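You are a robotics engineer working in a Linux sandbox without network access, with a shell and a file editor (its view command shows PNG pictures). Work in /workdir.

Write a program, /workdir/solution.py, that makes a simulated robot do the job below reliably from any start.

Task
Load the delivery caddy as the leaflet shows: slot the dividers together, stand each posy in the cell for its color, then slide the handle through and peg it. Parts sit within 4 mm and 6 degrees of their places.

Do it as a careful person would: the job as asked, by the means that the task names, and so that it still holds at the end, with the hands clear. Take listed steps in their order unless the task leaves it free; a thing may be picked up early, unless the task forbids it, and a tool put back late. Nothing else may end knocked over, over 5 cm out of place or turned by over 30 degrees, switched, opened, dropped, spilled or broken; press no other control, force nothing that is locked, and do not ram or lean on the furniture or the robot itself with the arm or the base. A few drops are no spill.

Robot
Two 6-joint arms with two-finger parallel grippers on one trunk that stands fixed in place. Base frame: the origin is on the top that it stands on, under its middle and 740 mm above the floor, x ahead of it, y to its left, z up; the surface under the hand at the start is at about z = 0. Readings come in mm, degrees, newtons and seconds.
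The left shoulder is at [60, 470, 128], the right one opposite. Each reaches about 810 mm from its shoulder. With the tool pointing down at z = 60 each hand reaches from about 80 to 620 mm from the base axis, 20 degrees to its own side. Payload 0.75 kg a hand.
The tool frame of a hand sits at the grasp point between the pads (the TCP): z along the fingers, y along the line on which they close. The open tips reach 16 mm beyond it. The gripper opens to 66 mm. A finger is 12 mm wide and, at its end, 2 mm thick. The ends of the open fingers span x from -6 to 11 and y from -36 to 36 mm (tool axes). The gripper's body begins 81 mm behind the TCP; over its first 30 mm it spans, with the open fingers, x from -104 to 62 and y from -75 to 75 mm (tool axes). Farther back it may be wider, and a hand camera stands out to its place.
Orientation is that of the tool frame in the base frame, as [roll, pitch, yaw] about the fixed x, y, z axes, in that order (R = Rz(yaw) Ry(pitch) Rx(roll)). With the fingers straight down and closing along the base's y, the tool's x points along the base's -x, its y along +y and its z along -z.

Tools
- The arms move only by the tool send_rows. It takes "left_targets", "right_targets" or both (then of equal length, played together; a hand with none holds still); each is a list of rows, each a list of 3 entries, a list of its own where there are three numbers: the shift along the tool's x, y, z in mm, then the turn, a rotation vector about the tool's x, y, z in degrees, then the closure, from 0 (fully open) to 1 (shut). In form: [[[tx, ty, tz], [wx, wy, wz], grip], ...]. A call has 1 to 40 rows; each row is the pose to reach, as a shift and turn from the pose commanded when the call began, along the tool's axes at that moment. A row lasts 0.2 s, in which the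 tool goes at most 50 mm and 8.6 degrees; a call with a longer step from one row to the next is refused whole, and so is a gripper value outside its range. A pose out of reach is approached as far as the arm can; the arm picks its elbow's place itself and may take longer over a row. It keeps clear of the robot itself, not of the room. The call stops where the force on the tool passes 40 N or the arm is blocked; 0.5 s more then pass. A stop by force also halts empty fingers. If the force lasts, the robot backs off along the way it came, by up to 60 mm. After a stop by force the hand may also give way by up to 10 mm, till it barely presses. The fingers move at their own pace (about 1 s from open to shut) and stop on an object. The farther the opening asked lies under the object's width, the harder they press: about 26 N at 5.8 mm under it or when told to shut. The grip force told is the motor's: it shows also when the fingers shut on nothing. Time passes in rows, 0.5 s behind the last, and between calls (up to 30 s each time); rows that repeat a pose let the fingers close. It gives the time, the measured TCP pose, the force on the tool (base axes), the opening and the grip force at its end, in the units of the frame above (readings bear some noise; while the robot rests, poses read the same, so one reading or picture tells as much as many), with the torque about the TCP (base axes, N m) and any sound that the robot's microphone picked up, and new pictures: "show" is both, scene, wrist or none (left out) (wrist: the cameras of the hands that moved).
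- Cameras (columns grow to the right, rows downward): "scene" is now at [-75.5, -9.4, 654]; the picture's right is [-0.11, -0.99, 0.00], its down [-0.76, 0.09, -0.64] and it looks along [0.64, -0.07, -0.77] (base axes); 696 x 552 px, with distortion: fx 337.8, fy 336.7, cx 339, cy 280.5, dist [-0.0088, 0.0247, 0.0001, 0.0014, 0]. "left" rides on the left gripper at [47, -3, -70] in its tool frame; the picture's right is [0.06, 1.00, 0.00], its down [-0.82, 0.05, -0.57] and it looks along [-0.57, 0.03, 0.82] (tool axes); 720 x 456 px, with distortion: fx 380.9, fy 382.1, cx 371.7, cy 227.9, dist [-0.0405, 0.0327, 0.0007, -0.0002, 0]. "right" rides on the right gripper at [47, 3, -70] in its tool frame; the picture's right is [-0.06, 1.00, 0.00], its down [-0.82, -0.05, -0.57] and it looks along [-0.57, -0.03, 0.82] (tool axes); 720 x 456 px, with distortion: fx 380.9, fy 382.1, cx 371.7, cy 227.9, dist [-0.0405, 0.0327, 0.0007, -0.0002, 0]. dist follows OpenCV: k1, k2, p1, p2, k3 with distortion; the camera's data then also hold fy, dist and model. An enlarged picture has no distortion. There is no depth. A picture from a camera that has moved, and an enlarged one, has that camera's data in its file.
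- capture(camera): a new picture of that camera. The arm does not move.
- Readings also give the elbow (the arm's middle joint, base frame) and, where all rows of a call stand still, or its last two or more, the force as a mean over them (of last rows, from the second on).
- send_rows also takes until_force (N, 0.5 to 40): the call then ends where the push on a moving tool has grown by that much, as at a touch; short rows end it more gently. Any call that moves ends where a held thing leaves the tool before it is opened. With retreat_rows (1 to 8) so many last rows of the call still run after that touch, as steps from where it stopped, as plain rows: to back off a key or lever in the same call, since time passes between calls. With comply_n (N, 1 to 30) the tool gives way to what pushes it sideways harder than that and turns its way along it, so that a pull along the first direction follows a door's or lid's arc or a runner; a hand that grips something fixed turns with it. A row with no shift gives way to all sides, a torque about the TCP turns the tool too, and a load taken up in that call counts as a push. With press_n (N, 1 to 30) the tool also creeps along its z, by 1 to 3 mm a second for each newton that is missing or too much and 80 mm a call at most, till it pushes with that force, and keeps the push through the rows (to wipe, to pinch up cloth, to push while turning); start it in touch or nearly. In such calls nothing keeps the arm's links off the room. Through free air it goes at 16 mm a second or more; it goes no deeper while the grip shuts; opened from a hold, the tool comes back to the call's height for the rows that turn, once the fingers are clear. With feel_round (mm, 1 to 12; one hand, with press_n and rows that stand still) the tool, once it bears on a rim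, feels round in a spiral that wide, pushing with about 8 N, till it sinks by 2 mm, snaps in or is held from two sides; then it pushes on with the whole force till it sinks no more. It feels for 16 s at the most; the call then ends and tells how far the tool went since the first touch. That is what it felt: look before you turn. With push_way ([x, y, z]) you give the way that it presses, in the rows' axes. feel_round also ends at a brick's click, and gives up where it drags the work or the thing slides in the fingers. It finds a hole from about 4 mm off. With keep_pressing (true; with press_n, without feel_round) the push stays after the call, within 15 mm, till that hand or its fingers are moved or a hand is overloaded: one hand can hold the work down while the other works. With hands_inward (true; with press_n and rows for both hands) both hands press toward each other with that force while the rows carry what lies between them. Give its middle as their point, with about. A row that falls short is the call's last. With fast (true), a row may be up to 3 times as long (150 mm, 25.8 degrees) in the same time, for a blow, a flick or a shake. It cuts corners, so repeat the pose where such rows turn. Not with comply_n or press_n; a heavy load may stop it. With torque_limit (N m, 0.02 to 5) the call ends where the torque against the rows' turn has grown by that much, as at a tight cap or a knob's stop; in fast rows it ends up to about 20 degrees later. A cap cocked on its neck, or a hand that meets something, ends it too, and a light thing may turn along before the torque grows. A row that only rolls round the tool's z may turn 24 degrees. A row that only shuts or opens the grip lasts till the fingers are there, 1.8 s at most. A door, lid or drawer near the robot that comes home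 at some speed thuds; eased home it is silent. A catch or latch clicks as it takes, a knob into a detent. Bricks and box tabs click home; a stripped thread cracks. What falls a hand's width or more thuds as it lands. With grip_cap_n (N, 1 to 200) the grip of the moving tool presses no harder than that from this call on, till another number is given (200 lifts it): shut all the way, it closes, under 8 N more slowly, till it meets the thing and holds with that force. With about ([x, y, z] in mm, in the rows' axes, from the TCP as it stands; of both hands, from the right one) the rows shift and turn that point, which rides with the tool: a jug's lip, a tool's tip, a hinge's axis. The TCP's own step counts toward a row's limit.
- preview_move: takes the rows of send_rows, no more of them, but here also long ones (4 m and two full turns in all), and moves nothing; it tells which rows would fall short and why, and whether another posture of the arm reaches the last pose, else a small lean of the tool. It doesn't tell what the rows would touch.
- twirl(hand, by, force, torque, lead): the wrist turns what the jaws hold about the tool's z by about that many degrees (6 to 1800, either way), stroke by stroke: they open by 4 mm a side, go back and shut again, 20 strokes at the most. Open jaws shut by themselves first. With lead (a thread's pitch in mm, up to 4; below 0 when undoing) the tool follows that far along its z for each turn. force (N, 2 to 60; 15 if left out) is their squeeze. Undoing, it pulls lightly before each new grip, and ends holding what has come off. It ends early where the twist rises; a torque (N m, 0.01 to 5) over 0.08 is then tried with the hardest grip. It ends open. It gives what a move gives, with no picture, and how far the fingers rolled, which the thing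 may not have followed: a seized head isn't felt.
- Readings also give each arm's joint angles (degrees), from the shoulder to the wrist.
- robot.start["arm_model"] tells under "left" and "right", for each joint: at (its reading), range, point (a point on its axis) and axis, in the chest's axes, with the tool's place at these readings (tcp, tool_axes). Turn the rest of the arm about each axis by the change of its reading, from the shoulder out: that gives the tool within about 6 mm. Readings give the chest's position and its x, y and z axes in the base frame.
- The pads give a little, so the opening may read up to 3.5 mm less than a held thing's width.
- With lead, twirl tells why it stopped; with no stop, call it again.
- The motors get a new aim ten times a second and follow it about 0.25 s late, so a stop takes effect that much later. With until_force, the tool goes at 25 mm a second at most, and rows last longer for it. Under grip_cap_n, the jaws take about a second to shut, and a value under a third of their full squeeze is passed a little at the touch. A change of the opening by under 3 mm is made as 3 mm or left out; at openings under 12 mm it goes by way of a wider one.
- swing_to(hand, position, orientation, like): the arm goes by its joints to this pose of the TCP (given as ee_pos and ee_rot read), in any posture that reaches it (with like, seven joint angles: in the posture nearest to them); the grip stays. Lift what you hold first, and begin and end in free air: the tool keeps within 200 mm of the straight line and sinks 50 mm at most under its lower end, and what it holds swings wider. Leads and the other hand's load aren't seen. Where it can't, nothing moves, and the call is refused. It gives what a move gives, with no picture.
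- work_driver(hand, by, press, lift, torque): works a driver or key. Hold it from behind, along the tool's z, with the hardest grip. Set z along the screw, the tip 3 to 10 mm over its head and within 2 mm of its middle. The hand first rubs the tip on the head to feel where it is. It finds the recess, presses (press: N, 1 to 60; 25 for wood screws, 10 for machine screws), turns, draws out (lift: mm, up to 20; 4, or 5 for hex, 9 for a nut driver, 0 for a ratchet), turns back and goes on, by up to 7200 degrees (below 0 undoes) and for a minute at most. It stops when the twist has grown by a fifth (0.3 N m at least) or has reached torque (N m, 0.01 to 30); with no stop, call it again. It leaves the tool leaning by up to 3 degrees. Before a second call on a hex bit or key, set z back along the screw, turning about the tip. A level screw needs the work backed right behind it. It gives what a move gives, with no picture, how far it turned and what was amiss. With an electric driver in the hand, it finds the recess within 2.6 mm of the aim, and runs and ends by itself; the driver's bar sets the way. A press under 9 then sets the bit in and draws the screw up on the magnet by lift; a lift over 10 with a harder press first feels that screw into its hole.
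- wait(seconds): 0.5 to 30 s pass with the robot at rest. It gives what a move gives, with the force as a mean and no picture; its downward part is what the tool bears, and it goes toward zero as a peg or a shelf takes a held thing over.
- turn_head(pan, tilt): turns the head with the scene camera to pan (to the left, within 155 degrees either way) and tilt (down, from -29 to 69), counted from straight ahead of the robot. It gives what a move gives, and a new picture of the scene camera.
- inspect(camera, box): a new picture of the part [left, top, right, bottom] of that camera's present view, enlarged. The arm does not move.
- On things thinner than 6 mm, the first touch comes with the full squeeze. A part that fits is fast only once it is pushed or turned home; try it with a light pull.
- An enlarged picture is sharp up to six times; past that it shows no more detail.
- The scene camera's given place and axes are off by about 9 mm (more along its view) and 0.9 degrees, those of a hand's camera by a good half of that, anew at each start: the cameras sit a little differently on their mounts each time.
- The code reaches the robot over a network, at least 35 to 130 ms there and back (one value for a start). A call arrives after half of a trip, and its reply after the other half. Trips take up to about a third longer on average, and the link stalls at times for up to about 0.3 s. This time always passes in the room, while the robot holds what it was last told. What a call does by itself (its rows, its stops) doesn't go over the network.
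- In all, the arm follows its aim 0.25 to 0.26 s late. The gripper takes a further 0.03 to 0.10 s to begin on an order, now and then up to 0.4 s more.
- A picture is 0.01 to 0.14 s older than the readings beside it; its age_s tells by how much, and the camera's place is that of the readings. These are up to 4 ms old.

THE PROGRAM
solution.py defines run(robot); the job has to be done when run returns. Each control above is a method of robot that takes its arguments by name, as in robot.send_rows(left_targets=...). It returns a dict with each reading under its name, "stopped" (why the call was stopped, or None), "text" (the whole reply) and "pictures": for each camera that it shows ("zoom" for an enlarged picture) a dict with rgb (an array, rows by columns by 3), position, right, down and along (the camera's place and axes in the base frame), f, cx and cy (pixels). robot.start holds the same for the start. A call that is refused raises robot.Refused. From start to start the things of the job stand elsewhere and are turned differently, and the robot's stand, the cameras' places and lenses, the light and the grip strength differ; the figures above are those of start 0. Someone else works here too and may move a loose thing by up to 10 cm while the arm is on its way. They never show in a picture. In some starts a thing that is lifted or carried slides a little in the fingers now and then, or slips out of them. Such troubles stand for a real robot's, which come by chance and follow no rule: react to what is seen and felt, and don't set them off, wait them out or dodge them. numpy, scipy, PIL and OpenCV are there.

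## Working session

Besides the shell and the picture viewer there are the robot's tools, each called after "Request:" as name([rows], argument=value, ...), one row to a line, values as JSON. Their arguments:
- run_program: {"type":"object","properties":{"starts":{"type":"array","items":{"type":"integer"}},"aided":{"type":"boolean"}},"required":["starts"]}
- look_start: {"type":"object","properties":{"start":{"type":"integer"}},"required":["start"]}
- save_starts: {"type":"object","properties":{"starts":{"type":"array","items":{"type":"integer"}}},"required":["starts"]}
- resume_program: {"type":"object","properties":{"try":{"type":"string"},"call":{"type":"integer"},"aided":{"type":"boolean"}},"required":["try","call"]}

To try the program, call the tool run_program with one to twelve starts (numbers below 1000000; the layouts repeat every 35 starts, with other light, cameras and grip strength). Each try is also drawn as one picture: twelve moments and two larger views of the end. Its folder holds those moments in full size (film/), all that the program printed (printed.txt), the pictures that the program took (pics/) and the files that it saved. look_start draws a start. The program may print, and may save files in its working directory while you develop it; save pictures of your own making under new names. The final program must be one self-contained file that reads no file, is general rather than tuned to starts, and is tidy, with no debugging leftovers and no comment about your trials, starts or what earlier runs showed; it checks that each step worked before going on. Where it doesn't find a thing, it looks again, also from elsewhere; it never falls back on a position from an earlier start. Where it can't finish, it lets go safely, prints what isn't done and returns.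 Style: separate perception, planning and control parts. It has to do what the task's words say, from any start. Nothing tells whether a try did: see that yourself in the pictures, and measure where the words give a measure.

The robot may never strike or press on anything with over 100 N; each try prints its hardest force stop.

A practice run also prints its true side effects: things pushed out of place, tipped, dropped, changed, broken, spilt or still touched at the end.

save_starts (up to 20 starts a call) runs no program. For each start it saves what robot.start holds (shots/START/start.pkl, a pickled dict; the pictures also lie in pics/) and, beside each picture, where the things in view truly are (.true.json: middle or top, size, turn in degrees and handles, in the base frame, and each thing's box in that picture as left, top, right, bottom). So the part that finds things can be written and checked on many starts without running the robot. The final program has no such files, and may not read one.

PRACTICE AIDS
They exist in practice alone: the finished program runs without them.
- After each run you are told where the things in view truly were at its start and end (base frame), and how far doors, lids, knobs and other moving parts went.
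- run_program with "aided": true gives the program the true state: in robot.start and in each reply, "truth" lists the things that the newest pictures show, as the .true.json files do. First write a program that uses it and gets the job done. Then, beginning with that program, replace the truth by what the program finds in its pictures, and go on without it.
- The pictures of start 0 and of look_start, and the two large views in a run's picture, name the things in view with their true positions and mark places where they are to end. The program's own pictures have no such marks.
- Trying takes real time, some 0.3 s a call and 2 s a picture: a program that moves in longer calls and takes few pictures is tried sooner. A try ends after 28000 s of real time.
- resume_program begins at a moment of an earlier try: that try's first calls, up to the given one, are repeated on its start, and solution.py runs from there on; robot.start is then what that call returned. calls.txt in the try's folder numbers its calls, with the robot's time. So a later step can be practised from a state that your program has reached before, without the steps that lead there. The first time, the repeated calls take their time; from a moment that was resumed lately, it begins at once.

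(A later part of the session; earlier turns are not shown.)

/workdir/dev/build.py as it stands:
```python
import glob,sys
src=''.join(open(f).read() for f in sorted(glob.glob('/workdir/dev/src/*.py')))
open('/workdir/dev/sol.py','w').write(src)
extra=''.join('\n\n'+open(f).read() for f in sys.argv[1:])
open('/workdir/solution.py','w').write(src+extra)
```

View /workdir/dev/a.png

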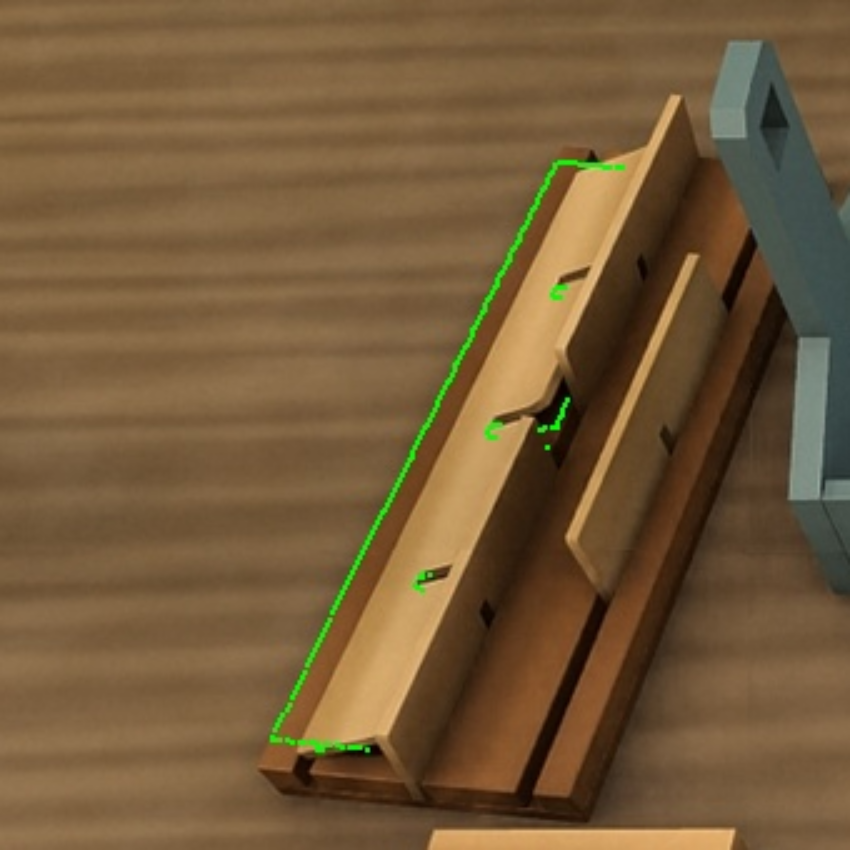

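```bash
cd /workdir/dev; python3 build.py dbg.py trace.py inj6.py; cd ..; python3 -c "import solution"
```

```text
(no output)
```

Request:
run_program(starts=[460,461,462,463,464,465,466,467,468,469,470,474], aided=true)

```text
start 460: the program did not end by itself; ended at 157 s after 83 calls; force stops 0; side effects: none; picture: runs/044_start460/film.png
truly, at the start (base frame, mm): delivery caddy middle [320.0, 158.0, 87.0], turned -88.0 degrees; long divider middle [394.0, 468.0, 28.0], turned -5.0 degrees; short divider middle [315.0, 440.0, 28.0], turned -5.0 degrees; short divider middle [465.0, 425.0, 28.0], turned -5.0 degrees; short divider middle [387.0, 397.0, 28.0], turned -5.0 degrees; table posy middle [454.0, -192.0, 62.0], turned -5.0 degrees; table posy middle [129.0, -5.0, 62.0], turned -104.0 degrees; table posy middle [473.0, 157.0, 62.0], turned -98.0 degrees; table posy middle [87.0, 104.0, 62.0], turned 127.0 degrees; table posy middle [127.0, -203.0, 62.0], turned 143.0 degrees; table posy middle [374.0, -84.0, 62.0], turned 180.0 degrees; table posy middle [249.0, -191.0, 62.0], turned -157.0 degrees; table posy middle [449.0, 2.0, 62.0], turned 16.0 degrees; handle bar middle [199.0, 104.0, 9.0], turned -92.0 degrees; handle peg middle [178.0, 402.0, 8.0], turned 7.0 degrees; handle peg middle [151.0, 352.0, 8.0], turned 98.0 degrees
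truly, at the end (base frame, mm): delivery caddy middle [320.0, 158.0, 87.0], turned -88.0 degrees; long divider middle [390.0, 452.0, 28.0], turned -5.0 degrees; short divider middle [315.0, 438.0, 28.0], turned -5.0 degrees; short divider middle [465.0, 424.0, 28.0], turned -5.0 degrees; short divider middle [387.0, 397.0, 28.0], turned -5.0 degrees; table posy middle [454.0, -192.0, 62.0], turned -5.0 degrees; table posy middle [129.0, -5.0, 62.0], turned -104.0 degrees; table posy middle [473.0, 157.0, 62.0], turned -98.0 degrees; table posy middle [87.0, 104.0, 62.0], turned 127.0 degrees; table posy middle [127.0, -203.0, 62.0], turned 143.0 degrees; table posy middle [374.0, -84.0, 62.0], turned 180.0 degrees; table posy middle [249.0, -191.0, 62.0], turned -157.0 degrees; table posy middle [449.0, 2.0, 62.0], turned 16.0 degrees; handle bar middle [199.0, 104.0, 9.0], turned -92.0 degrees; handle peg middle [178.0, 402.0, 8.0], turned 7.0 degrees; handle peg middle [151.0, 352.0, 8.0], turned 98.0 degrees

start 461: the program ran to its end; ended at 331 s after 169 calls; force stops 0; side effects: none; picture: runs/044_start461/film.png
truly, at the start (base frame, mm): delivery caddy middle [398.0, 57.0, 87.0], turned -86.0 degrees; long divider middle [389.0, 345.0, 28.0], turned 5.0 degrees; short divider middle [317.0, 303.0, 28.0], turned 5.0 degrees; short divider middle [466.0, 315.0, 28.0], turned 5.0 degrees; short divider middle [394.0, 273.0, 28.0], turned 5.0 degrees; table posy middle [104.0, -121.0, 62.0], turned 148.0 degrees; table posy middle [454.0, -146.0, 62.0], turned 170.0 degrees; table posy middle [323.0, -330.0, 62.0], turned 163.0 degrees; table posy middle [499.0, -296.0, 62.0], turned -104.0 degrees; table posy middle [69.0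, -208.0, 62.0], turned 23.0 degrees; table posy middle [410.0, -278.0, 62.0], turned -175.0 degrees; table posy middle [368.0, -147.0, 62.0], turned 163.0 degrees; table posy middle [170.0, -227.0, 62.0], turned -107.0 degrees; handle bar middle [268.0, 9.0, 9.0], turned -97.0 degrees; handle peg middle [131.0, 118.0, 8.0], turned -153.0 degrees; handle peg middle [302.0, 415.0, 8.0], turned 36.0 degrees
truly, at the end (base frame, mm): delivery caddy middle [398.0, 57.0, 87.0], turned -86.0 degrees; long divider middle [398.0, 57.0, 32.0], turned -86.0 degrees; short divider middle [317.0, 303.0, 28.0], turned 5.0 degrees; short divider middle [466.0, 315.0, 28.0], turned 5.0 degrees; short divider middle [394.0, 273.0, 28.0], turned 5.0 degrees; table posy middle [104.0, -121.0, 62.0], turned 148.0 degrees; table posy middle [454.0, -146.0, 62.0], turned 170.0 degrees; table posy middle [323.0, -330.0, 62.0], turned 163.0 degrees; table posy middle [499.0, -296.0, 62.0], turned -104.0 degrees; table posy middle [69.0, -208.0, 62.0], turned 23.0 degrees; table posy middle [410.0, -278.0, 62.0], turned -175.0 degrees; table posy middle [368.0, -147.0, 62.0], turned 163.0 degrees; table posy middle [170.0, -227.0, 62.0], turned -107.0 degrees; handle bar middle [268.0, 9.0, 9.0], turned -97.0 degrees; handle peg middle [131.0, 118.0, 8.0], turned -153.0 degrees; handle peg middle [346.0, 456.0, 8.0], turned 32.0 degrees
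1 setbacks; Not done: the right short divider, the middle short divider, the left short divider, the yellow posy done 168 78 617 (0.9, 796)

start 462: the program ran to its end; ended at 376 s after 187 calls; force stops 0; side effects: none; picture: runs/044_start462/film.png
truly, at the start (base frame, mm): delivery caddy middle [330.0, 9.0, 87.0], turned -89.0 degrees; long divider middle [400.0, 331.0, 28.0], turned 0.0 degrees; short divider middle [325.0, 295.0, 28.0], turned 0.0 degrees; short divider middle [475.0, 295.0, 28.0], turned 0.0 degrees; short divider middle [400.0, 259.0, 28.0], turned 0.0 degrees; table posy middle [461.0, -60.0, 62.0], turned -99.0 degrees; table posy middle [330.0, -248.0, 62.0], turned 109.0 degrees; table posy middle [456.0, -287.0, 62.0], turned -35.0 degrees; table posy middle [231.0, -228.0, 62.0], turned 60.0 degrees; table posy middle [68.0, -201.0, 62.0], turned -3.0 degrees; table posy middle [206.0, -317.0, 62.0], turned -101.0 degrees; table posy middle [469.0, -155.0, 62.0], turned 11.0 degrees; table posy middle [164.0, -70.0, 62.0], turned -104.0 degrees; handle bar middle [220.0, 30.0, 9.0], turned -90.0 degrees; handle peg middle [481.0, 383.0, 8.0], turned -8.0 degrees; handle peg middle [132.0, 81.0, 8.0], turned -59.0 degrees
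truly, at the end (base frame, mm): delivery caddy middle [330.0, 9.0, 87.0], turned -89.0 degrees; long divider middle [330.0, 9.0, 32.0], turned -89.0 degrees; short divider middle [325.0, 295.0, 28.0], turned 0.0 degrees; short divider middle [475.0, 295.0, 28.0], turned 0.0 degrees; short divider middle [400.0, 259.0, 28.0], turned 0.0 degrees; table posy middle [461.0, -60.0, 62.0], turned -99.0 degrees; table posy middle [330.0, -248.0, 62.0], turned 109.0 degrees; table posy middle [456.0, -287.0, 62.0], turned -35.0 degrees; table posy middle [231.0, -228.0, 62.0], turned 60.0 degrees; table posy middle [68.0, -201.0, 62.0], turned -3.0 degrees; table posy middle [206.0, -317.0, 62.0], turned -101.0 degrees; table posy middle [469.0, -155.0, 62.0], turned 11.0 degrees; table posy middle [164.0, -70.0, 62.0], turned -104.0 degrees; handle bar middle [220.0, 30.0, 9.0], turned -90.0 degrees; handle peg middle [482.0, 377.0, 8.0], turned -9.0 degrees; handle peg middle [132.0, 81.0, 8.0], turned -59.0 degrees
2 setbacks; Not done: the right short divider, the middle short divider, the left short divider, the yellow posy done 186 89 705 (0.95, 1059)

start 463: the program ran to its end; ended at 1844 s after 1157 calls; force stops 0; side effects: none; picture: runs/044_start463/film.png
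truly, at the start (base frame, mm): delivery caddy middle [329.0, -29.0, 87.0], turned -90.0 degrees; long divider middle [404.0, 329.0, 28.0], turned -11.0 degrees; short divider middle [324.0, 307.0, 28.0], turned -11.0 degrees; short divider middle [471.0, 279.0, 28.0], turned -11.0 degrees; short divider middle [391.0, 258.0, 28.0], turned -11.0 degrees; table posy middle [419.0, -370.0, 62.0], turned -91.0 degrees; table posy middle [250.0, -277.0, 62.0], turned -79.0 degrees; table posy middle [477.0, -279.0, 62.0], turned -77.0 degrees; table posy middle [69.0, -106.0, 62.0], turned -108.0 degrees; table posy middle [282.0, -373.0, 62.0], turned 40.0 degrees; table posy middle [558.0, -286.0, 62.0], turned -107.0 degrees; table posy middle [382.0, -223.0, 62.0], turned -85.0 degrees; table posy middle [168.0, -287.0, 62.0], turned -111.0 degrees; handle bar middle [183.0, -42.0, 9.0], turned -78.0 degrees; handle peg middle [441.0, 207.0, 8.0], turned -38.0 degrees; handle peg middle [397.0, 143.0, 8.0], turned 110.0 degrees
truly, at the end (base frame, mm): delivery caddy middle [329.0, -29.0, 87.0], turned -90.0 degrees; long divider middle [329.0, -29.0, 32.0], turned -90.0 degrees; short divider middle [324.0, 307.0, 28.0], turned -11.0 degrees; short divider middle [471.0, 279.0, 28.0], turned -11.0 degrees; short divider middle [391.0, 258.0, 28.0], turned -11.0 degrees; table posy middle [419.0, -370.0, 62.0], turned -91.0 degrees; table posy middle [250.0, -277.0, 62.0], turned -79.0 degrees; table posy middle [477.0, -279.0, 62.0], turned -77.0 degrees; table posy middle [69.0, -106.0, 62.0], turned -108.0 degrees; table posy middle [282.0, -373.0, 62.0], turned 40.0 degrees; table posy middle [558.0, -286.0, 62.0], turned -107.0 degrees; table posy middle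 [382.0, -223.0, 62.0], turned -85.0 degrees; table posy middle [168.0, -287.0, 62.0], turned -111.0 degrees; handle bar middle [183.0, -42.0, 9.0], turned -78.0 degrees; handle peg middle [441.0, 207.0, 8.0], turned -38.0 degrees; handle peg middle [397.0, 143.0, 8.0], turned 110.0 degrees
6 setbacks; Not done: the right short divider, the middle short divider, the left short divider, the yellow posy done 1156 653 2690 (0.94, 924)

start 464: the program ran to its end; ended at 230 s after 120 calls; force stops 0; side effects: none; picture: runs/044_start464/film.png
truly, at the start (base frame, mm): delivery caddy middle [328.0, 26.0, 87.0], turned -86.0 degrees; long divider middle [452.0, 367.0, 28.0], turned -13.0 degrees; short divider middle [371.0, 349.0, 28.0], turned -13.0 degrees; short divider middle [517.0, 314.0, 28.0], turned -13.0 degrees; short divider middle [435.0, 297.0, 28.0], turned -13.0 degrees; table posy middle [558.0, -386.0, 62.0], turned -117.0 degrees; table posy middle [466.0, -76.0, 62.0], turned 37.0 degrees; table posy middle [377.0, -194.0, 62.0], turned -114.0 degrees; table posy middle [104.0, 7.0, 62.0], turned -96.0 degrees; table posy middle [211.0, -195.0, 62.0], turned -171.0 degrees; table posy middle [470.0, -167.0, 62.0], turned -103.0 degrees; table posy middle [330.0, -332.0, 62.0], turned 40.0 degrees; table posy middle [143.0, -94.0, 62.0], turned -144.0 degrees; handle bar middle [214.0, 30.0, 9.0], turned -92.0 degrees; handle peg middle [485.0, 211.0, 8.0], turned 140.0 degrees; handle peg middle [310.0, 207.0, 8.0], turned -166.0 degrees
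truly, at the end (base frame, mm): delivery caddy middle [328.0, 27.0, 87.0], turned -86.0 degrees; long divider middle [328.0, 27.0, 32.0], turned -86.0 degrees; short divider middle [371.0, 350.0, 28.0], turned -13.0 degrees; short divider middle [517.0, 315.0, 28.0], turned -13.0 degrees; short divider middle [436.0, 298.0, 28.0], turned -13.0 degrees; table posy middle [558.0, -386.0, 62.0], turned -117.0 degrees; table posy middle [466.0, -76.0, 62.0], turned 37.0 degrees; table posy middle [377.0, -194.0, 62.0], turned -114.0 degrees; table posy middle [104.0, 7.0, 62.0], turned -96.0 degrees; table posy middle [211.0, -195.0, 62.0], turned -171.0 degrees; table posy middle [470.0, -167.0, 62.0], turned -103.0 degrees; table posy middle [330.0, -332.0, 62.0], turned 40.0 degrees; table posy middle [143.0, -94.0, 62.0], turned -144.0 degrees; handle bar middle [214.0, 30.0, 9.0], turned -92.0 degrees; handle peg middle [485.0, 211.0, 8.0], turned 140.0 degrees; handle peg middle [310.0, 207.0, 8.0], turned -166.0 degrees
1 setbacks; Not done: the right short divider, the middle short divider, the left short divider, the yellow posy done 119 50 472 (0.95, 898)

start 465: the program ran to its end; ended at 256 s after 136 calls; force stops 0; side effects: none; picture: runs/044_start465/film.png
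truly, at the start (base frame, mm): delivery caddy middle [342.0, 21.0, 87.0], turned -85.0 degrees; long divider middle [420.0, 372.0, 28.0], turned 9.0 degrees; short divider middle [351.0, 325.0, 28.0], turned 9.0 degrees; short divider middle [499.0, 349.0, 28.0], turned 9.0 degrees; short divider middle [431.0, 301.0, 28.0], turned 9.0 degrees; table posy middle [568.0, -255.0, 62.0], turned 45.0 degrees; table posy middle [233.0, -319.0, 62.0], turned -30.0 degrees; table posy middle [667.0, -296.0, 62.0], turned 0.0 degrees; table posy middle [75.0, -297.0, 62.0], turned 71.0 degrees; table posy middle [151.0, -65.0, 62.0], turned 127.0 degrees; table posy middle [381.0, -310.0, 62.0], turned 99.0 degrees; table posy middle [382.0, -196.0, 62.0], turned 68.0 degrees; table posy middle [116.0, -194.0, 62.0], turned 102.0 degrees; handle bar middle [229.0, 13.0, 9.0], turned -88.0 degrees; handle peg middle [122.0, 106.0, 8.0], turned -165.0 degrees; handle peg middle [439.0, 192.0, 8.0], turned 75.0 degrees
truly, at the end (base frame, mm): delivery caddy middle [342.0, 21.0, 87.0], turned -85.0 degrees; long divider middle [341.0, 21.0, 32.0], turned -85.0 degrees; short divider middle [351.0, 325.0, 28.0], turned 9.0 degrees; short divider middle [499.0, 349.0, 28.0], turned 9.0 degrees; short divider middle [431.0, 302.0, 28.0], turned 9.0 degrees; table posy middle [568.0, -255.0, 62.0], turned 45.0 degrees; table posy middle [233.0, -319.0, 62.0], turned -30.0 degrees; table posy middle [667.0, -296.0, 62.0], turned 0.0 degrees; table posy middle [75.0, -297.0, 62.0], turned 71.0 degrees; table posy middle [151.0, -65.0, 62.0], turned 127.0 degrees; table posy middle [381.0, -310.0, 62.0], turned 99.0 degrees; table posy middle [382.0, -196.0, 62.0], turned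 68.0 degrees; table posy middle [116.0, -194.0, 62.0], turned 102.0 degrees; handle bar middle [229.0, 13.0, 9.0], turned -88.0 degrees; handle peg middle [122.0, 106.0, 8.0], turned -165.0 degrees; handle peg middle [439.0, 192.0, 8.0], turned 75.0 degrees
1 setbacks; Not done: the right short divider, the middle short divider, the left short divider, the yellow posy done 135 56 508 (0.94, 1050)

start 466: the program ran to its end; ended at 229 s after 120 calls; force stops 0; side effects: none; picture: runs/044_start466/film.png
truly, at the start (base frame, mm): delivery caddy middle [324.0, 158.0, 87.0], turned -81.0 degrees; long divider middle [442.0, 441.0, 28.0], turned 4.0 degrees; short divider middle [370.0, 400.0, 28.0], turned 4.0 degrees; short divider middle [519.0, 411.0, 28.0], turned 4.0 degrees; short divider middle [447.0, 369.0, 28.0], turned 4.0 degrees; table posy middle [300.0, -245.0, 62.0], turned 75.0 degrees; table posy middle [395.0, -31.0, 62.0], turned 174.0 degrees; table posy middle [426.0, -208.0, 62.0], turned -87.0 degrees; table posy middle [330.0, -163.0, 62.0], turned 154.0 degrees; table posy middle [254.0, -42.0, 62.0], turned 22.0 degrees; table posy middle [94.0, 1.0, 62.0], turned 15.0 degrees; table posy middle [598.0, -158.0, 62.0], turned -83.0 degrees; table posy middle [142.0, -110.0, 62.0], turned -95.0 degrees; handle bar middle [461.0, 51.0, 9.0], turned -95.0 degrees; handle peg middle [218.0, 518.0, 8.0], turned -106.0 degrees; handle peg middle [115.0, 150.0, 8.0], turned -172.0 degrees
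truly, at the end (base frame, mm): delivery caddy middle [324.0, 158.0, 87.0], turned -81.0 degrees; long divider middle [323.0, 159.0, 32.0], turned -81.0 degrees; short divider middle [371.0, 394.0, 28.0], turned 5.0 degrees; short divider middle [520.0, 407.0, 28.0], turned 5.0 degrees; short divider middle [448.0, 365.0, 28.0], turned 5.0 degrees; table posy middle [300.0, -245.0, 62.0], turned 75.0 degrees; table posy middle [395.0, -31.0, 62.0], turned 174.0 degrees; table posy middle [426.0, -208.0, 62.0], turned -87.0 degrees; table posy middle [330.0, -163.0, 62.0], turned 154.0 degrees; table posy middle [254.0, -42.0, 62.0], turned 22.0 degrees; table posy middle [94.0, 1.0, 62.0], turned 15.0 degrees; table posy middle [598.0, -158.0, 62.0], turned -83.0 degrees; table posy middle [142.0, -110.0, 62.0], turned -95.0 degrees; handle bar middle [461.0, 51.0, 9.0], turned -95.0 degrees; handle peg middle [218.0, 518.0, 8.0], turned -106.0 degrees; handle peg middle [115.0, 150.0, 8.0], turned -172.0 degrees
1 setbacks; Not done: the right short divider, the middle short divider, the left short divider, the yellow posy done 119 50 451 (0.91, 833)

start 467: the program ran to its end; ended at 232 s after 119 calls; force stops 0; side effects: none; picture: runs/044_start467/film.png
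truly, at the start (base frame, mm): delivery caddy middle [303.0, 1.0, 87.0], turned -103.0 degrees; long divider middle [376.0, 293.0, 28.0], turned -5.0 degrees; short divider middle [298.0, 264.0, 28.0], turned -5.0 degrees; short divider middle [448.0, 252.0, 28.0], turned -5.0 degrees; short divider middle [370.0, 222.0, 28.0], turned -5.0 degrees; table posy middle [108.0, -176.0, 62.0], turned 86.0 degrees; table posy middle [242.0, -212.0, 62.0], turned 44.0 degrees; table posy middle [372.0, -311.0, 62.0], turned 88.0 degrees; table posy middle [139.0, -291.0, 62.0], turned -45.0 degrees; table posy middle [279.0, -355.0, 62.0], turned 122.0 degrees; table posy middle [511.0, -301.0, 62.0], turned -145.0 degrees; table posy middle [485.0, -421.0, 62.0], turned 96.0 degrees; table posy middle [-1.0, -322.0, 62.0], turned 170.0 degrees; handle bar middle [179.0, -33.0, 9.0], turned -90.0 degrees; handle peg middle [124.0, 83.0, 8.0], turned -146.0 degrees; handle peg middle [125.0, 336.0, 8.0], turned -153.0 degrees
truly, at the end (base frame, mm): delivery caddy middle [303.0, 1.0, 87.0], turned -103.0 degrees; long divider middle [302.0, 1.0, 32.0], turned 77.0 degrees; short divider middle [298.0, 264.0, 28.0], turned -5.0 degrees; short divider middle [448.0, 252.0, 28.0], turned -5.0 degrees; short divider middle [370.0, 222.0, 28.0], turned -5.0 degrees; table posy middle [108.0, -176.0, 62.0], turned 86.0 degrees; table posy middle [242.0, -212.0, 62.0], turned 44.0 degrees; table posy middle [372.0, -311.0, 62.0], turned 88.0 degrees; table posy middle [139.0, -291.0, 62.0], turned -45.0 degrees; table posy middle [279.0, -355.0, 62.0], turned 122.0 degrees; table posy middle [511.0, -301.0, 62.0], turned -145.0 degrees; table posy middle [485.0, -421.0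, 62.0], turned 96.0 degrees; table posy middle [-1.0, -322.0, 62.0], turned 170.0 degrees; handle bar middle [179.0, -33.0, 9.0], turned -90.0 degrees; handle peg middle [124.0, 83.0, 8.0], turned -146.0 degrees; handle peg middle [125.0, 336.0, 8.0], turned -153.0 degrees
1 setbacks; Not done: the right short divider, the middle short divider, the left short divider, the yellow posy done 118 50 487 (0.91, 809)

start 468: the program ran to its end; ended at 334 s after 183 calls; force stops 0; side effects: none; picture: runs/044_start468/film.png
truly, at the start (base frame, mm): delivery caddy middle [341.0, 19.0, 87.0], turned -101.0 degrees; long divider middle [375.0, 351.0, 28.0], turned -2.0 degrees; short divider middle [299.0, 317.0, 28.0], turned -2.0 degrees; short divider middle [449.0, 312.0, 28.0], turned -2.0 degrees; short divider middle [373.0, 279.0, 28.0], turned -2.0 degrees; table posy middle [326.0, -282.0, 62.0], turned -96.0 degrees; table posy middle [79.0, 60.0, 62.0], turned -87.0 degrees; table posy middle [260.0, -198.0, 62.0], turned 162.0 degrees; table posy middle [522.0, -309.0, 62.0], turned 4.0 degrees; table posy middle [105.0, -69.0, 62.0], turned -153.0 degrees; table posy middle [411.0, -212.0, 62.0], turned -4.0 degrees; table posy middle [179.0, -200.0, 62.0], turned -174.0 degrees; table posy middle [150.0, -285.0, 62.0], turned -120.0 degrees; handle bar middle [188.0, 14.0, 9.0], turned -87.0 degrees; handle peg middle [247.0, 223.0, 8.0], turned 84.0 degrees; handle peg middle [78.0, 215.0, 8.0], turned -127.0 degrees
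truly, at the end (base frame, mm): delivery caddy middle [316.0, -32.0, 87.0], turned -104.0 degrees; long divider middle [316.0, -31.0, 32.0], turned -104.0 degrees; short divider middle [298.0, 304.0, 28.0], turned -2.0 degrees; short divider middle [448.0, 299.0, 28.0], turned -2.0 degrees; short divider middle [372.0, 266.0, 28.0], turned -2.0 degrees; table posy middle [326.0, -282.0, 62.0], turned -96.0 degrees; table posy middle [79.0, 60.0, 62.0], turned -87.0 degrees; table posy middle [260.0, -198.0, 62.0], turned 162.0 degrees; table posy middle [522.0, -309.0, 62.0], turned 4.0 degrees; table posy middle [105.0, -69.0, 62.0], turned -153.0 degrees; table posy middle [411.0, -212.0, 62.0], turned -4.0 degrees; table posy middle [179.0, -200.0, 62.0], turned -174.0 degrees; table posy middle [150.0, -285.0, 62.0], turned -120.0 degrees; handle bar middle [188.0, 14.0, 9.0], turned -87.0 degrees; handle peg middle [247.0, 223.0, 8.0], turned 84.0 degrees; handle peg middle [78.0, 215.0, 8.0], turned -127.0 degrees
2 setbacks; Not done: the right short divider, the middle short divider, the left short divider, the yellow posy done 182 73 577 (0.94, 1042)

start 469: the program ran to its end; ended at 231 s after 121 calls; force stops 0; side effects: none; picture: runs/044_start469/film.png
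truly, at the start (base frame, mm): delivery caddy middle [343.0, 122.0, 87.0], turned 95.0 degrees; long divider middle [413.0, 405.0, 28.0], turned 0.0 degrees; short divider middle [338.0, 369.0, 28.0], turned 0.0 degrees; short divider middle [488.0, 369.0, 28.0], turned 0.0 degrees; short divider middle [413.0, 333.0, 28.0], turned 0.0 degrees; table posy middle [442.0, -265.0, 62.0], turned -172.0 degrees; table posy middle [451.0, -70.0, 62.0], turned 104.0 degrees; table posy middle [539.0, -240.0, 62.0], turned 61.0 degrees; table posy middle [110.0, -62.0, 62.0], turned 69.0 degrees; table posy middle [174.0, -214.0, 62.0], turned 167.0 degrees; table posy middle [477.0, 25.0, 62.0], turned -3.0 degrees; table posy middle [437.0, -146.0, 62.0], turned 4.0 degrees; table posy middle [284.0, -111.0, 62.0], turned 20.0 degrees; handle bar middle [219.0, 103.0, 9.0], turned 91.0 degrees; handle peg middle [163.0, 316.0, 8.0], turned -137.0 degrees; handle peg middle [139.0, 217.0, 8.0], turned 10.0 degrees
truly, at the end (base frame, mm): delivery caddy middle [343.0, 122.0, 87.0], turned 95.0 degrees; long divider middle [342.0, 123.0, 32.0], turned -85.0 degrees; short divider middle [338.0, 368.0, 28.0], turned 0.0 degrees; short divider middle [488.0, 368.0, 28.0], turned 0.0 degrees; short divider middle [413.0, 332.0, 28.0], turned 0.0 degrees; table posy middle [442.0, -265.0, 62.0], turned -172.0 degrees; table posy middle [451.0, -70.0, 62.0], turned 104.0 degrees; table posy middle [539.0, -240.0, 62.0], turned 61.0 degrees; table posy middle [110.0, -62.0, 62.0], turned 69.0 degrees; table posy middle [174.0, -214.0, 62.0], turned 167.0 degrees; table posy middle [477.0, 25.0, 62.0], turned -3.0 degrees; table posy middle [437.0, -146.0, 62.0], turned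 4.0 degrees; table posy middle [284.0, -111.0, 62.0], turned 20.0 degrees; handle bar middle [219.0, 103.0, 9.0], turned 91.0 degrees; handle peg middle [163.0, 316.0, 8.0], turned -137.0 degrees; handle peg middle [139.0, 217.0, 8.0], turned 10.0 degrees
1 setbacks; Not done: the right short divider, the middle short divider, the left short divider, the yellow posy done 120 50 426 (0.92, 842)

start 470: the program ran to its end; ended at 218 s after 118 calls; force stops 0; side effects: none; picture: runs/044_start470/film.png
truly, at the start (base frame, mm): delivery caddy middle [341.0, 67.0, 87.0], turned -92.0 degrees; long divider middle [418.0, 341.0, 28.0], turned -1.0 degrees; short divider middle [343.0, 306.0, 28.0], turned -1.0 degrees; short divider middle [493.0, 303.0, 28.0], turned -1.0 degrees; short divider middle [417.0, 269.0, 28.0], turned -1.0 degrees; table posy middle [332.0, -257.0, 62.0], turned -43.0 degrees; table posy middle [48.0, -228.0, 62.0], turned 29.0 degrees; table posy middle [333.0, -165.0, 62.0], turned 46.0 degrees; table posy middle [190.0, -211.0, 62.0], turned 34.0 degrees; table posy middle [440.0, -309.0, 62.0], turned -174.0 degrees; table posy middle [470.0, -208.0, 62.0], turned -24.0 degrees; table posy middle [619.0, -261.0, 62.0], turned 44.0 degrees; table posy middle [192.0, -326.0, 62.0], turned -117.0 degrees; handle bar middle [144.0, 44.0, 9.0], turned -104.0 degrees; handle peg middle [481.0, 222.0, 8.0], turned -179.0 degrees; handle peg middle [244.0, 382.0, 8.0], turned -48.0 degrees
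truly, at the end (base frame, mm): delivery caddy middle [341.0, 67.0, 87.0], turned -92.0 degrees; long divider middle [340.0, 68.0, 32.0], turned -92.0 degrees; short divider middle [344.0, 297.0, 28.0], turned 1.0 degrees; short divider middle [493.0, 300.0, 28.0], turned 1.0 degrees; short divider middle [419.0, 262.0, 28.0], turned 1.0 degrees; table posy middle [332.0, -257.0, 62.0], turned -43.0 degrees; table posy middle [48.0, -228.0, 62.0], turned 29.0 degrees; table posy middle [333.0, -165.0, 62.0], turned 46.0 degrees; table posy middle [190.0, -211.0, 62.0], turned 34.0 degrees; table posy middle [440.0, -309.0, 62.0], turned -174.0 degrees; table posy middle [470.0, -208.0, 62.0], turned -24.0 degrees; table posy middle [619.0, -261.0, 62.0], turned 44.0 degrees; table posy middle [192.0, -326.0, 62.0], turned -117.0 degrees; handle bar middle [144.0, 44.0, 9.0], turned -104.0 degrees; handle peg middle [481.0, 222.0, 8.0], turned -179.0 degrees; handle peg middle [244.0, 382.0, 8.0], turned -48.0 degrees
1 setbacks; Not done: the right short divider, the middle short divider, the left short divider, the yellow posy done 117 50 423 (0.89, 888)

start 474: the program ran to its end; ended at 312 s after 168 calls; force stops 0; side effects: none; picture: runs/044_start474/film.png
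truly, at the start (base frame, mm): delivery caddy middle [354.0, 84.0, 87.0], turned -86.0 degrees; long divider middle [395.0, 382.0, 28.0], turned -6.0 degrees; short divider middle [316.0, 354.0, 28.0], turned -6.0 degrees; short divider middle [466.0, 338.0, 28.0], turned -6.0 degrees; short divider middle [387.0, 310.0, 28.0], turned -6.0 degrees; table posy middle [292.0, -288.0, 62.0], turned 90.0 degrees; table posy middle [347.0, -184.0, 62.0], turned 73.0 degrees; table posy middle [558.0, -324.0, 62.0], turned -147.0 degrees; table posy middle [111.0, -109.0, 62.0], turned -137.0 degrees; table posy middle [56.0, -214.0, 62.0], turned 81.0 degrees; table posy middle [374.0, -288.0, 62.0], turned -82.0 degrees; table posy middle [461.0, -181.0, 62.0], turned 152.0 degrees; table posy middle [170.0, -279.0, 62.0], turned -129.0 degrees; handle bar middle [225.0, -38.0, 9.0], turned -81.0 degrees; handle peg middle [141.0, 42.0, 8.0], turned -116.0 degrees; handle peg middle [125.0, 267.0, 8.0], turned -150.0 degrees
truly, at the end (base frame, mm): delivery caddy middle [324.0, -7.0, 87.0], turned -90.0 degrees; long divider middle [323.0, -7.0, 32.0], turned -90.0 degrees; short divider middle [316.0, 360.0, 28.0], turned -7.0 degrees; short divider middle [464.0, 339.0, 28.0], turned -7.0 degrees; short divider middle [386.0, 314.0, 28.0], turned -6.0 degrees; table posy middle [292.0, -288.0, 62.0], turned 90.0 degrees; table posy middle [347.0, -184.0, 62.0], turned 73.0 degrees; table posy middle [558.0, -324.0, 62.0], turned -147.0 degrees; table posy middle [111.0, -109.0, 62.0], turned -137.0 degrees; table posy middle [56.0, -214.0, 62.0], turned 81.0 degrees; table posy middle [374.0, -288.0, 62.0], turned -82.0 degrees; table posy middle [461.0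, -181.0, 62.0], turned 152.0 degrees; table posy middle [170.0, -279.0, 62.0], turned -129.0 degrees; handle bar middle [225.0, -38.0, 9.0], turned -81.0 degrees; handle peg middle [141.0, 42.0, 8.0], turned -116.0 degrees; handle peg middle [125.0, 267.0, 8.0], turned -150.0 degrees
2 setbacks; Not done: the right short divider, the middle short divider, the left short divider, the yellow posy done 167 70 618 (0.94, 871)
```

```bash
cd /workdir; cp dev/v4_clean.py solution.py; cd runs; cat 044_start460/printed.txt | tail -5; tail -3 044_start460/calls.txt; ls 044_start460; for s in 460 461 462; do echo == $s; grep -vE "stage|calib|==|seat|RECOVER" 044_start$s/out.txt | sed 's/true \[(\([^)]*\)).*/true \1/' | cut -c1-130 | sed -n '6,44p'; done
```

```text
81 156.5 s inspect
82 156.6 s inspect
83 156.8 s inspect
calls.txt
film
film.png
o001_long.jpg
o002_long.jpg
out.txt
pano.pkl
pics
printed.txt
seek1.pkl
solution.py
states.pkl
== 460
!! INJECT topple long divider -1 [-5.4 13.6 19.6]
Setback: the long divider slipped out of the left hand.
== 461
!! INJECT topple long divider 1 [ 6.2 12.2 22.9]
Setback: the long divider slipped out of the left hand.
   update 4 lost [] moved [('peg', [336.0, 451.0, 8.0]), ('long divider', [373.0, 358.0, 2.0])]
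   FALLEN long divider [-5. 75.  1.] yaw 0 lean 90
   true [5.0, 76.0, 1.0], -1
  plan long divider [373. 358.   2.] 10.5 Drag left  (0.6s) call 80
   find long divider q0.72 n549 d [ 3.7  3.2 -5.5  0.4 -0.5 -0.3]  o 3
   find long divider q0.66 n328 d [ 0.2 -0.3  0.4  0.  -0.1 -0.1]  o 4
     glide 187.9 left [372.5 386.1  46.9] F [1.2, -1.5, 2.8] o 21.0 0.1  
     glide 189.1 left [373.3 384.3  20.7] F [1.8, 0.3, 2.3] o 21.0 0.0  
     glide 190.4 left [374.3 384.2  19.9] F [-9.1, 0.8, 36.7] o 22.9 6.1  
     glide 191.8 left [374.2 384.4  19.9] F [-6.5, -6.8, 32.0] o 22.4 4.7  
     glide 193.8 left [377.9 394.6  20.1] F [-0.6, -11.4, 27.1] o 21.4 1.9  
     glide 196.5 left [375.5 397.3  74. ] F [-1.2, -0.4, -4.7] o 21.0 0.1  
   update 7 lost [] moved [('long divider', [377.0, 372.0, 2.0])]
   FALLEN long divider [ 0. 88.  1.] yaw 0 lean 90
   true [11.0, 88.0, 1.0], -1
  plan long divider [377. 372.   2.] 11.3 Drag left  (0.3s) call 99
   find long divider q0.87 n786 d [ 0.1 -0.2  0.5 -0.2  0.1  0.1]  o 5
   find long divider q0.88 n437 d [-0.1  0.3 -0.3  0.  -0.1 -0.1]  o 6
     glide 225.0 left [376.2 378.3  51.3] F [0.2, -1.0, 1.6] o 21.0 0.0  
     glide 226.2 left [374.8 390.   26.2] F [0.6, -1.1, 2.5] o 21.0 0.1  
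     glide 227.5 left [375.  390.   21.5] F [-3.2, -2.2, 24.0] o 21.1 0.5  
     glide 228.7 left [373.7 391.6  22.2] F [6.1, -5.1, 6.9] o 20.8 0.0  
     glide 230.6 left [362.  401.6  22.3] F [6.2, -4.5, 5.9] o 20.6 0.0  
     glide 233.4 left [361.6 382.9  72.5] F [-0.8, 0.4, -3.2] o 21.0 0.0  
   update 10 lost [] moved [('long divider', [365.0, 382.0, 2.0])]
   FALLEN long divider [-10.  99.   1.] yaw 0 lean 90
   true [1.0, 100.0, 1.0], -1
  plan long divider [365. 382.   2.] 18.7 Pick left lean 90 at -82 (0.8s) call 118
   find long divider q0.90 n718 d [ 0.9  0.3 -0.7  0.1  0.  -0. ]  o 7
   find long divider q0.92 n344 d [ 0.1  0.   0.2  0.   0.1 -0. ]  o 8
   grip 265.9 left [283.2 395.8  16.3] F [0.4, 0.4, 6.5] o 42.9 33.2  
  plan long divider [366. 383.  50.] 14.7 HandOver left  (0.4s) call 126
   find long divider q0.87 n776 d [ 0.4 -0.1 -0.1  0.5 -0.4 -0. ]  o 9
   find long divider q0.87 n583 d [-0.6 -0.2  0.7 -0.   0.1 -0.1]  o 10
   find long divider q0.96 n239 d [ 0.2  0.1  0.  -0.   0.   0. ]  o 11
   grip 288.9 right [275.3 -22.8 282.7] F [-3.3, -6.0, -0.5] o 2.9 33.2  
  plan long divider [240.   0. 262.] 0.6 Insert right  (0.0s) call 140
== 462
!! INJECT topple long divider 1 [ 6.6 14.3 15.3]
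Setback: the long divider slipped out of the left hand.
   update 4 lost ['long divider'] moved []
   true [1.0, 93.0, 5.0], 12
   update 5 lost [] moved [('long divider', [393.0, 313.0, 32.0])]
   FALLEN long divider [-2. -1. 50.] yaw 0 lean 27
   true [1.0, 92.0, 4.0], 12
  plan long divider [393. 313.  32.] 5.4 Pick left lean 0 at 18 (0.2s) call 90
   find long divider q0.74 n332 d [18.2  1.3 -2.5  0.2 -0.3 -0.3]  o 3
Setback: the long divider is not where it was expected.
   update 8 lost [] moved [('long divider', [395.0, 384.0, 10.0])]
   FALLEN long divider [ -4. 102.   4.] yaw 11 lean 78
   true [1.0, 92.0, 4.0], 12
   update 9 lost [] moved []
   FALLEN long divider [ -3. 102.   3.] yaw 12 lean 78
   true [1.0, 92.0, 4.0], 12
  plan long divider [396. 384.  10.] 10.3 Drag left  (0.3s) call 111
   find long divider q0.91 n821 d [-0.3 -0.1  0.7 -0.4  0.   0.1]  o 4
   find long divider q0.87 n341 d [-0.1 -0.1 -0.3 -0.   0.  -0. ]  o 5
     glide 264.6 left [390.9 403.2  57.3] F [1.0, 0.6, 2.7] o 21.1 0.1  
     glide 265.8 left [391.2 402.1  29.3] F [1.1, 1.2, 2.3] o 21.1 0.1  
     glide 266.9 left [392.9 401.8  24.7] F [-2.1, -0.1, 12.9] o 20.7 0.0  
     glide 268.3 left [393.5 403.1  23.7] F [-0.9, -5.1, 24.7] o 20.5 0.1  
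     glide 270.1 left [390.6 416.1  20. ] F [4.9, -8.8, 17.3] o 21.1 0.7  
     glide 272.6 left [389.4 418.6  75.4] F [-0.5, 0.4, -4.0] o 21.1 0.0  
   update 12 lost [] moved [('long divider', [398.0, 398.0, 2.0])]
   FALLEN long divider [ -2. 115.  -1.] yaw -165 lean 90
   true [2.0, 106.0, -1.0], 15
  plan long divider [398. 398.   2.] 17.6 Pick left lean 90 at 19 (0.7s) call 131
   find long divider q0.85 n626 d [ 0.5  0.4 -0.6  0.  -0.1 -0.1]  o 6
   find long divider q0.90 n246 d [-0.2 -0.   0.2  0.   0.  -0. ]  o 7
   grip 308.9 left [373.3 414.9  17. ] F [-0.1, 0.7, 6.0] o 42.9 32.4  
  plan long divider [397. 400.  50.] 14.3 HandOver left  (0.4s) call 139
   find long divider q0.83 n805 d [-0.1  0.6 -0.3 -0.4 -0.6 -0.1]  o 8
   find long divider q0.83 n637 d [-0.3  0.1  0.6  0.   0.1 -0.1]  o 9
   find long divider q0.94 n375 d [-0.1 -0.   0.1  0.1 -0.  -0. ]  o 10
   grip 331.1 right [200.1 -36.1 282.6] F [-1.8, -5.1, -0.3] o 2.9 32.2  
  plan long divider [240.  -0. 262.] 0.3 Insert right  (0.0s) call 153
   find long divider q0.89 n903 d [-0.2 -0.5 -0.1  0.2 -0.1  0.3]  o 11
```

```bash
cd /workdir/runs; tail -16 044_start460/calls.txt; ls -la --time-style=full-iso 044_start460 044_start460/pics | awk '{print $5,$7,$9}' | sed -n '2,14p;$p'; ls 044_start460/pics/*.png | tail -9; tail -3 044_start460/out.txt; ls -la --time-style=full-iso 044_start463/out.txt 044_start461/out.txt; free -m; sed -n 1,67p ../dev/src/f_detect.py
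```

```text
68 144.2 s send_rows
69 146.0 s send_rows
70 147.5 s send_rows
71 148.5 s send_rows
72 151.9 s send_rows
73 152.7 s send_rows
74 154.1 s send_rows
75 155.8 s send_rows
76 155.9 s capture
77 156.0 s capture
78 156.1 s inspect
79 156.3 s inspect
80 156.4 s inspect
81 156.5 s inspect
82 156.6 s inspect
83 156.8 s inspect
  
4096 23:49:34.340861495 .
12288 23:44:21.220848288 ..
1610 00:00:00.000000000 calls.txt
4096 23:49:34.220861490 film
1268342 00:00:00.000000000 film.png
201537 23:47:16.220855670 o001_long.jpg
85977 23:47:16.529711690 o002_long.jpg
753 23:47:31.798874661 out.txt
1843595 23:45:00.678187541 pano.pkl
4096 23:47:52.165134458 pics
0 23:44:14.398377609 printed.txt
5838 23:45:00.678813662 seek1.pkl
423214 00:00:00.000000000 101_zoom.png
044_start460/pics/081_scene.png
044_start460/pics/093_left.png
044_start460/pics/094_right.png
044_start460/pics/095_zoom.png
044_start460/pics/096_zoom.png
044_start460/pics/097_zoom.png
044_start460/pics/099_zoom.png
044_start460/pics/100_zoom.png
044_start460/pics/101_zoom.png
!! INJECT topple long divider -1 [-5.4 13.6 19.6]
Setback: the long divider slipped out of the left hand.
   RECOVER False call 72
-rw-r--r-- 1 agent agent  4722 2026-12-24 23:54:35.443690115 +0000 044_start461/out.txt
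-rw-r--r-- 1 agent agent 51350 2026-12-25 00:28:35.628960247 +0000 044_start463/out.txt
               total        used        free      shared  buff/cache   available
Mem:            3984         441        3290          13         541        3542
Swap:              0           0           0


# ======================================================================================
# Perception: the table, and what stands on it
# ======================================================================================
TONES = np.array([[1 / 3, 1 / 3, 1 / 3], [1, -1, 0], [0, 1, -1]], np.float32).T


def tints(view):
    """Brightness, red over green and green over blue (logarithms) against the bare table's, which
    changes smoothly from place to place with the light; and that change from its usual look."""
    tones = view.log @ TONES
    size = view.size * 640 // view.size[0]
    small = cv2.GaussianBlur(cv2.resize(tones, size, interpolation=cv2.INTER_AREA), (0, 0), 1.0)
    pixels = (np.stack(np.meshgrid(*map(np.arange, size)), -1) + 0.5) * view.size / size - 0.5
    x, y = np.clip((view.on_level(pixels, 0)[:, :2] - (330, 0)) / (400, 700), -1, 1).T
    change = norm(np.hypot(cv2.Sobel(small, -1, 1, 0), cv2.Sobel(small, -1, 0, 1)) / (0.36, 0.09, 0.11), axis=2)
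    smooth = (change < 1) & (np.maximum(abs(x), abs(y)) < 1).reshape(change.shape) & (view.at(view.blind, pixels) == 0)
    smooth = cv2.morphologyEx(smooth.astype(np.uint8), cv2.MORPH_OPEN, np.ones((3, 3)))
    _, labels, stats, _ = cv2.connectedComponentsWithStats(smooth, connectivity=4)
    if len(stats) < 2:
        return 0 * tones, 0 * tones
    terms, sample = np.polynomial.legendre.legvander2d(x, y, (2, 4)), np.flatnonzero(smooth)[::5]
    a, b = terms[sample], small.reshape(-1, 3)[sample]
    weight = 1.0 * (labels.ravel()[sample] == 1 + stats[1:, 4].argmax())
    stiffness = np.diag([0] + [0.001] * 4 + [0.004] * 10)
    for slack in (2, 1.5, 1, 1, 1):
        table = np.linalg.solve(a.T @ (a * weight[:, None]) + stiffness * weight.sum(), a.T @ (b * weight[:, None]))
        weight = 1 / (1 + (((b - a @ table) / (0.2, 0.03, 0.04) / slack) ** 2).sum(1)) ** 2
    local = cv2.resize((terms @ table).reshape(small.shape).astype(np.float32), view.size)
    return tones - local, local - np.median(b[weight >= 0.3 * weight.max()], axis=0)


class Clutter:
    """The room that things other than the kit may take up: as much as their outlines allow."""

    LOW, CELLS, STEP = np.array([-100.0, -800.0, 5.0]), (100, 160, 40), 10.0
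    TALLEST = 300.0

    def __init__(self):
        self.field = np.full(self.CELLS, self.TALLEST)

    def carve(self, view, things):
        tint = tints(view)[0]
        bare = (norm(tint[..., 1:] / (0.06, 0.08), axis=2) < 1) & (np.abs(tint[..., 0] + 0.2) < 0.45)
        per_mm = view.focal[0] / 750
        known = view.blind.copy()
        for thing in things:
            for piece in thing.shape.pieces:
                view.cover(apply(thing.pose, piece), 6 * per_mm, known)
        strange = (~bare & (known == 0)).astype(np.uint8)
        for operation, width in ((cv2.MORPH_OPEN, 7), (cv2.MORPH_CLOSE, 24)):
            strange = cv2.morphologyEx(strange, operation, np.ones((int(width * per_mm) + 1,) * 2))
        points = self.LOW + self.STEP * np.moveaxis(np.indices(self.CELLS), 0, -1)
        pixels = view.project(points)
        possible = ((pixels[..., :1, :] > 0) & (pixels[..., :1, :] < view.size)).all(-1)
        off_the_feet = norm(np.abs(points[..., :2]) - SHOULDER[:2], axis=-1) > 130
        possible = possible & off_the_feet & (points[..., 0] > 0) & (points[..., 2] < self.TALLEST)
        seen, hidden = (np.cumprod(possible & (view.at(mask, pixels) > 0), axis=2).sum(2).astype(np.uint8)
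                        for mask in (strange, strange | known))
        heights = np.minimum(hidden, cv2.dilate(seen, np.ones((3, 11))))
        solid = np.arange(self.CELLS[2]) < heights[..., None]
        solid[-1] = True
        self.field = self.STEP * np.where(solid, 0.5 - distance_transform_edt(solid), distance_transform_edt(~solid) - 0.5)

    def distance(self, points):
        return map_coordinates(self.field, np.moveaxis((points - self.LOW) / self.STEP, -1, 0), order=1, mode="nearest")
```

```bash
cd /workdir/runs; for s in 464 465 466 467 468 469 470 474; do echo == $s; grep -E "INJECT|FALLEN|true|plan|Setback|grip|NOT F|!!" 044_start$s/out.txt | sed 's/true \[(\([^)]*\)).*/true \1/' | cut -c1-110 | sed -n '3,22p' | sed 's/long divider//; s/  */ /g' | tr '\n' ';'; echo; done; grep -vE "stage|calib|==|seat|RECOVER" 044_start466/out.txt | sed -n 11,28p | cut -c1-120
```

```text
== 464
!! INJECT topple -1 [-0.6 12.5 17.6];Setback: the slipped out of the left hand.; FALLEN [ 3. 40. 26.] yaw 0 lean 1; true [-10.0, 32.0, 28.0], 0; plan [469. 373. 5.] 0.5 Pick left lean 0 at -18 (0.4s) call 80; grip 187.7 left [450.4 376.6 46.1] F [-0.6, 0.2, 4.8] o 2.9 32.6 ; plan [468. 372. 55.] 0.1 Insert left (0.0s) call 88;
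== 465
!! INJECT topple -1 [ 3.2 13. 21. ];Setback: the slipped out of the left hand.; FALLEN [ 1. 37. 26.] yaw 0 lean 1; true [7.0, 43.0, 27.0], 0; FALLEN [ 1. 37. 26.] yaw 0 lean 1; true [7.0, 43.0, 27.0], 0; plan [414. 365. 5.] 0.6 Pick left lean 0 at -18 (0.1s) call 92; grip 212.4 left [395.1 363.9 46.1] F [-4.3, 0.3, -1.1] o 2.8 32.4 ; plan [414. 366. 56.] 0.2 Insert left (0.0s) call 102;
== 466
!! INJECT topple -1 [-1.7 14.6 18.6];Setback: the slipped out of the left hand.; FALLEN [-2. 34. 26.] yaw 0 lean 1; true [6.0, 29.0, 28.0], 0; plan [433. 444. 4.] 0.8 Pick left lean 0 at -18 (0.9s) call 82; grip 193.8 left [414.7 440.1 48.8] F [-2.5, 0.4, 0.7] o 2.7 32.8 ; plan [432. 443. 56.] 0.2 Insert left (0.1s) call 91;
== 467
!! INJECT topple -1 [ 1. 13.9 15.2];Setback: the slipped out of the left hand.; FALLEN [ 1. 37. 25.] yaw 0 lean 0; true [2.0, 28.0, 27.0], 0; plan [376. 302. 4.] 0.5 Pick left lean 0 at -18 (0.7s) call 83; grip 191.0 left [357.1 302.7 45.4] F [0.2, 0.5, 5.2] o 2.9 23.1 ; plan [377. 302. 56.] 0.2 Insert left (0.0s) call 91;
== 468
 true [-0.0, 45.0, 28.0], 1; plan [375. 342. 6.] 0.6 Pick left lean 15 at 21 (1.0s) call 114; grip 241.1 left [397.9 341.6 46.2] F [-0.7, 0.2, 5.7] o 2.9 33.5 ;!! INJECT topple -1 [-2.6 11.6 21.4];Setback: the slipped out of the left hand.; FALLEN [ 2. 31. 26.] yaw 0 lean 0; true [1.0, 39.0, 33.0], 1; plan [376. 336. 5.] 1.0 Pick left lean 15 at 21 (0.1s) call 135; grip 285.7 left [399. 329.8 44.8] F [1.2, 0.9, 2.6] o 3.2 32.8 ; plan [378. 330. 53.] 0.3 Insert left (0.0s) call 143;
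== 469
!! INJECT topple -1 [-0.4 13.5 22.3];Setback: the slipped out of the left hand.; FALLEN [-1. 33. 27.] yaw 0 lean 1; true [2.0, 28.0, 28.0], -1; plan [410. 408. 5.] 0.8 Pick left lean 0 at -18 (0.2s) call 85; grip 188.2 left [391.8 408.7 47. ] F [0.5, 0.1, 6.2] o 2.8 33.4 ; plan [410. 411. 55.] 0.2 Insert left (0.0s) call 93;
== 470
!! INJECT topple -1 [ 1.6 14.4 17.3];Setback: the slipped out of the left hand.; FALLEN [-1. 34. 26.] yaw 0 lean 1; true [-6.0, 28.0, 28.0], 0; plan [424. 345. 4.] 0.7 Pick left lean 0 at -18 (0.2s) call 81; grip 173.9 left [405.5 342.5 46.2] F [-1.7, 0.8, 1.0] o 2.7 32.8 ; plan [423. 343. 55.] 0.2 Insert left (0.0s) call 90;
== 474
Setback: the slipped out of the left hand.; FALLEN [-7. 37. 27.] yaw 0 lean 0; true [-9.0, 28.0, 28.0], 0; plan [390. 392. 6.] 0.4 Pick left lean 0 at -18 (0.2s) call 78; grip 171.4 left [371.2 393.6 46.2] F [-0.1, 0.4, 2.8] o 2.9 28.5 ;!! INJECT topple -1 [-4.3 13.5 15.7];Setback: the slipped out of the left hand.; FALLEN [-8. 20. 27.] yaw 0 lean 63; true [-10.0, 11.0, 28.0], 0; plan [390. 394. 17.] 14.8 Scoop left (0.3s) call 108; grip 250.2 left [391.2 395.1 54.4] F [1.5, 0.2, 5.8] o 3.2 28.7 ; plan [392. 395. 67.] 0.3 Insert left (0.0s) call 125; plan [329. 3. 71.] 0.5 Insert left (0.0s) call 130;
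  plan long divider [433. 444.   4.] 0.8 Pick left lean 0 at -18 (0.9s) call 82
   find long divider q0.83 n520 d [-1.5 -0.9  1.1 -0.  -0.1 -0. ]  o 3
   find long divider q0.84 n211 d [ 0.  -0.  -0.1 -0.  -0.  -0. ]  o 4
   grip 193.8 left [414.7 440.1  48.8] F [-2.5, 0.4, 0.7] o 2.7 32.8  
  plan long divider [432. 443.  56.] 0.2 Insert left  (0.1s) call 91
   find long divider q0.88 n949 d [-2.4 -0.2 -0.4 -0.5 -0.1 -0.6]  o 5
   find long divider q0.96 n928 d [-0.8 -0.1  0.1  0.1 -0.  -0. ]  o 6
   find long divider q0.93 n873 d [-0.1  0.1  0.2  0.   0.1 -0. ]  o 7
   find long divider q0.91 n839 d [-0.5  0.1  0.3  0.   0.  -0.1]  o 8
Not done: the right short divider, the middle short divider, the left short divider, the yellow posy of the back row, th
done 119 50 451 (0.91, 833)
```

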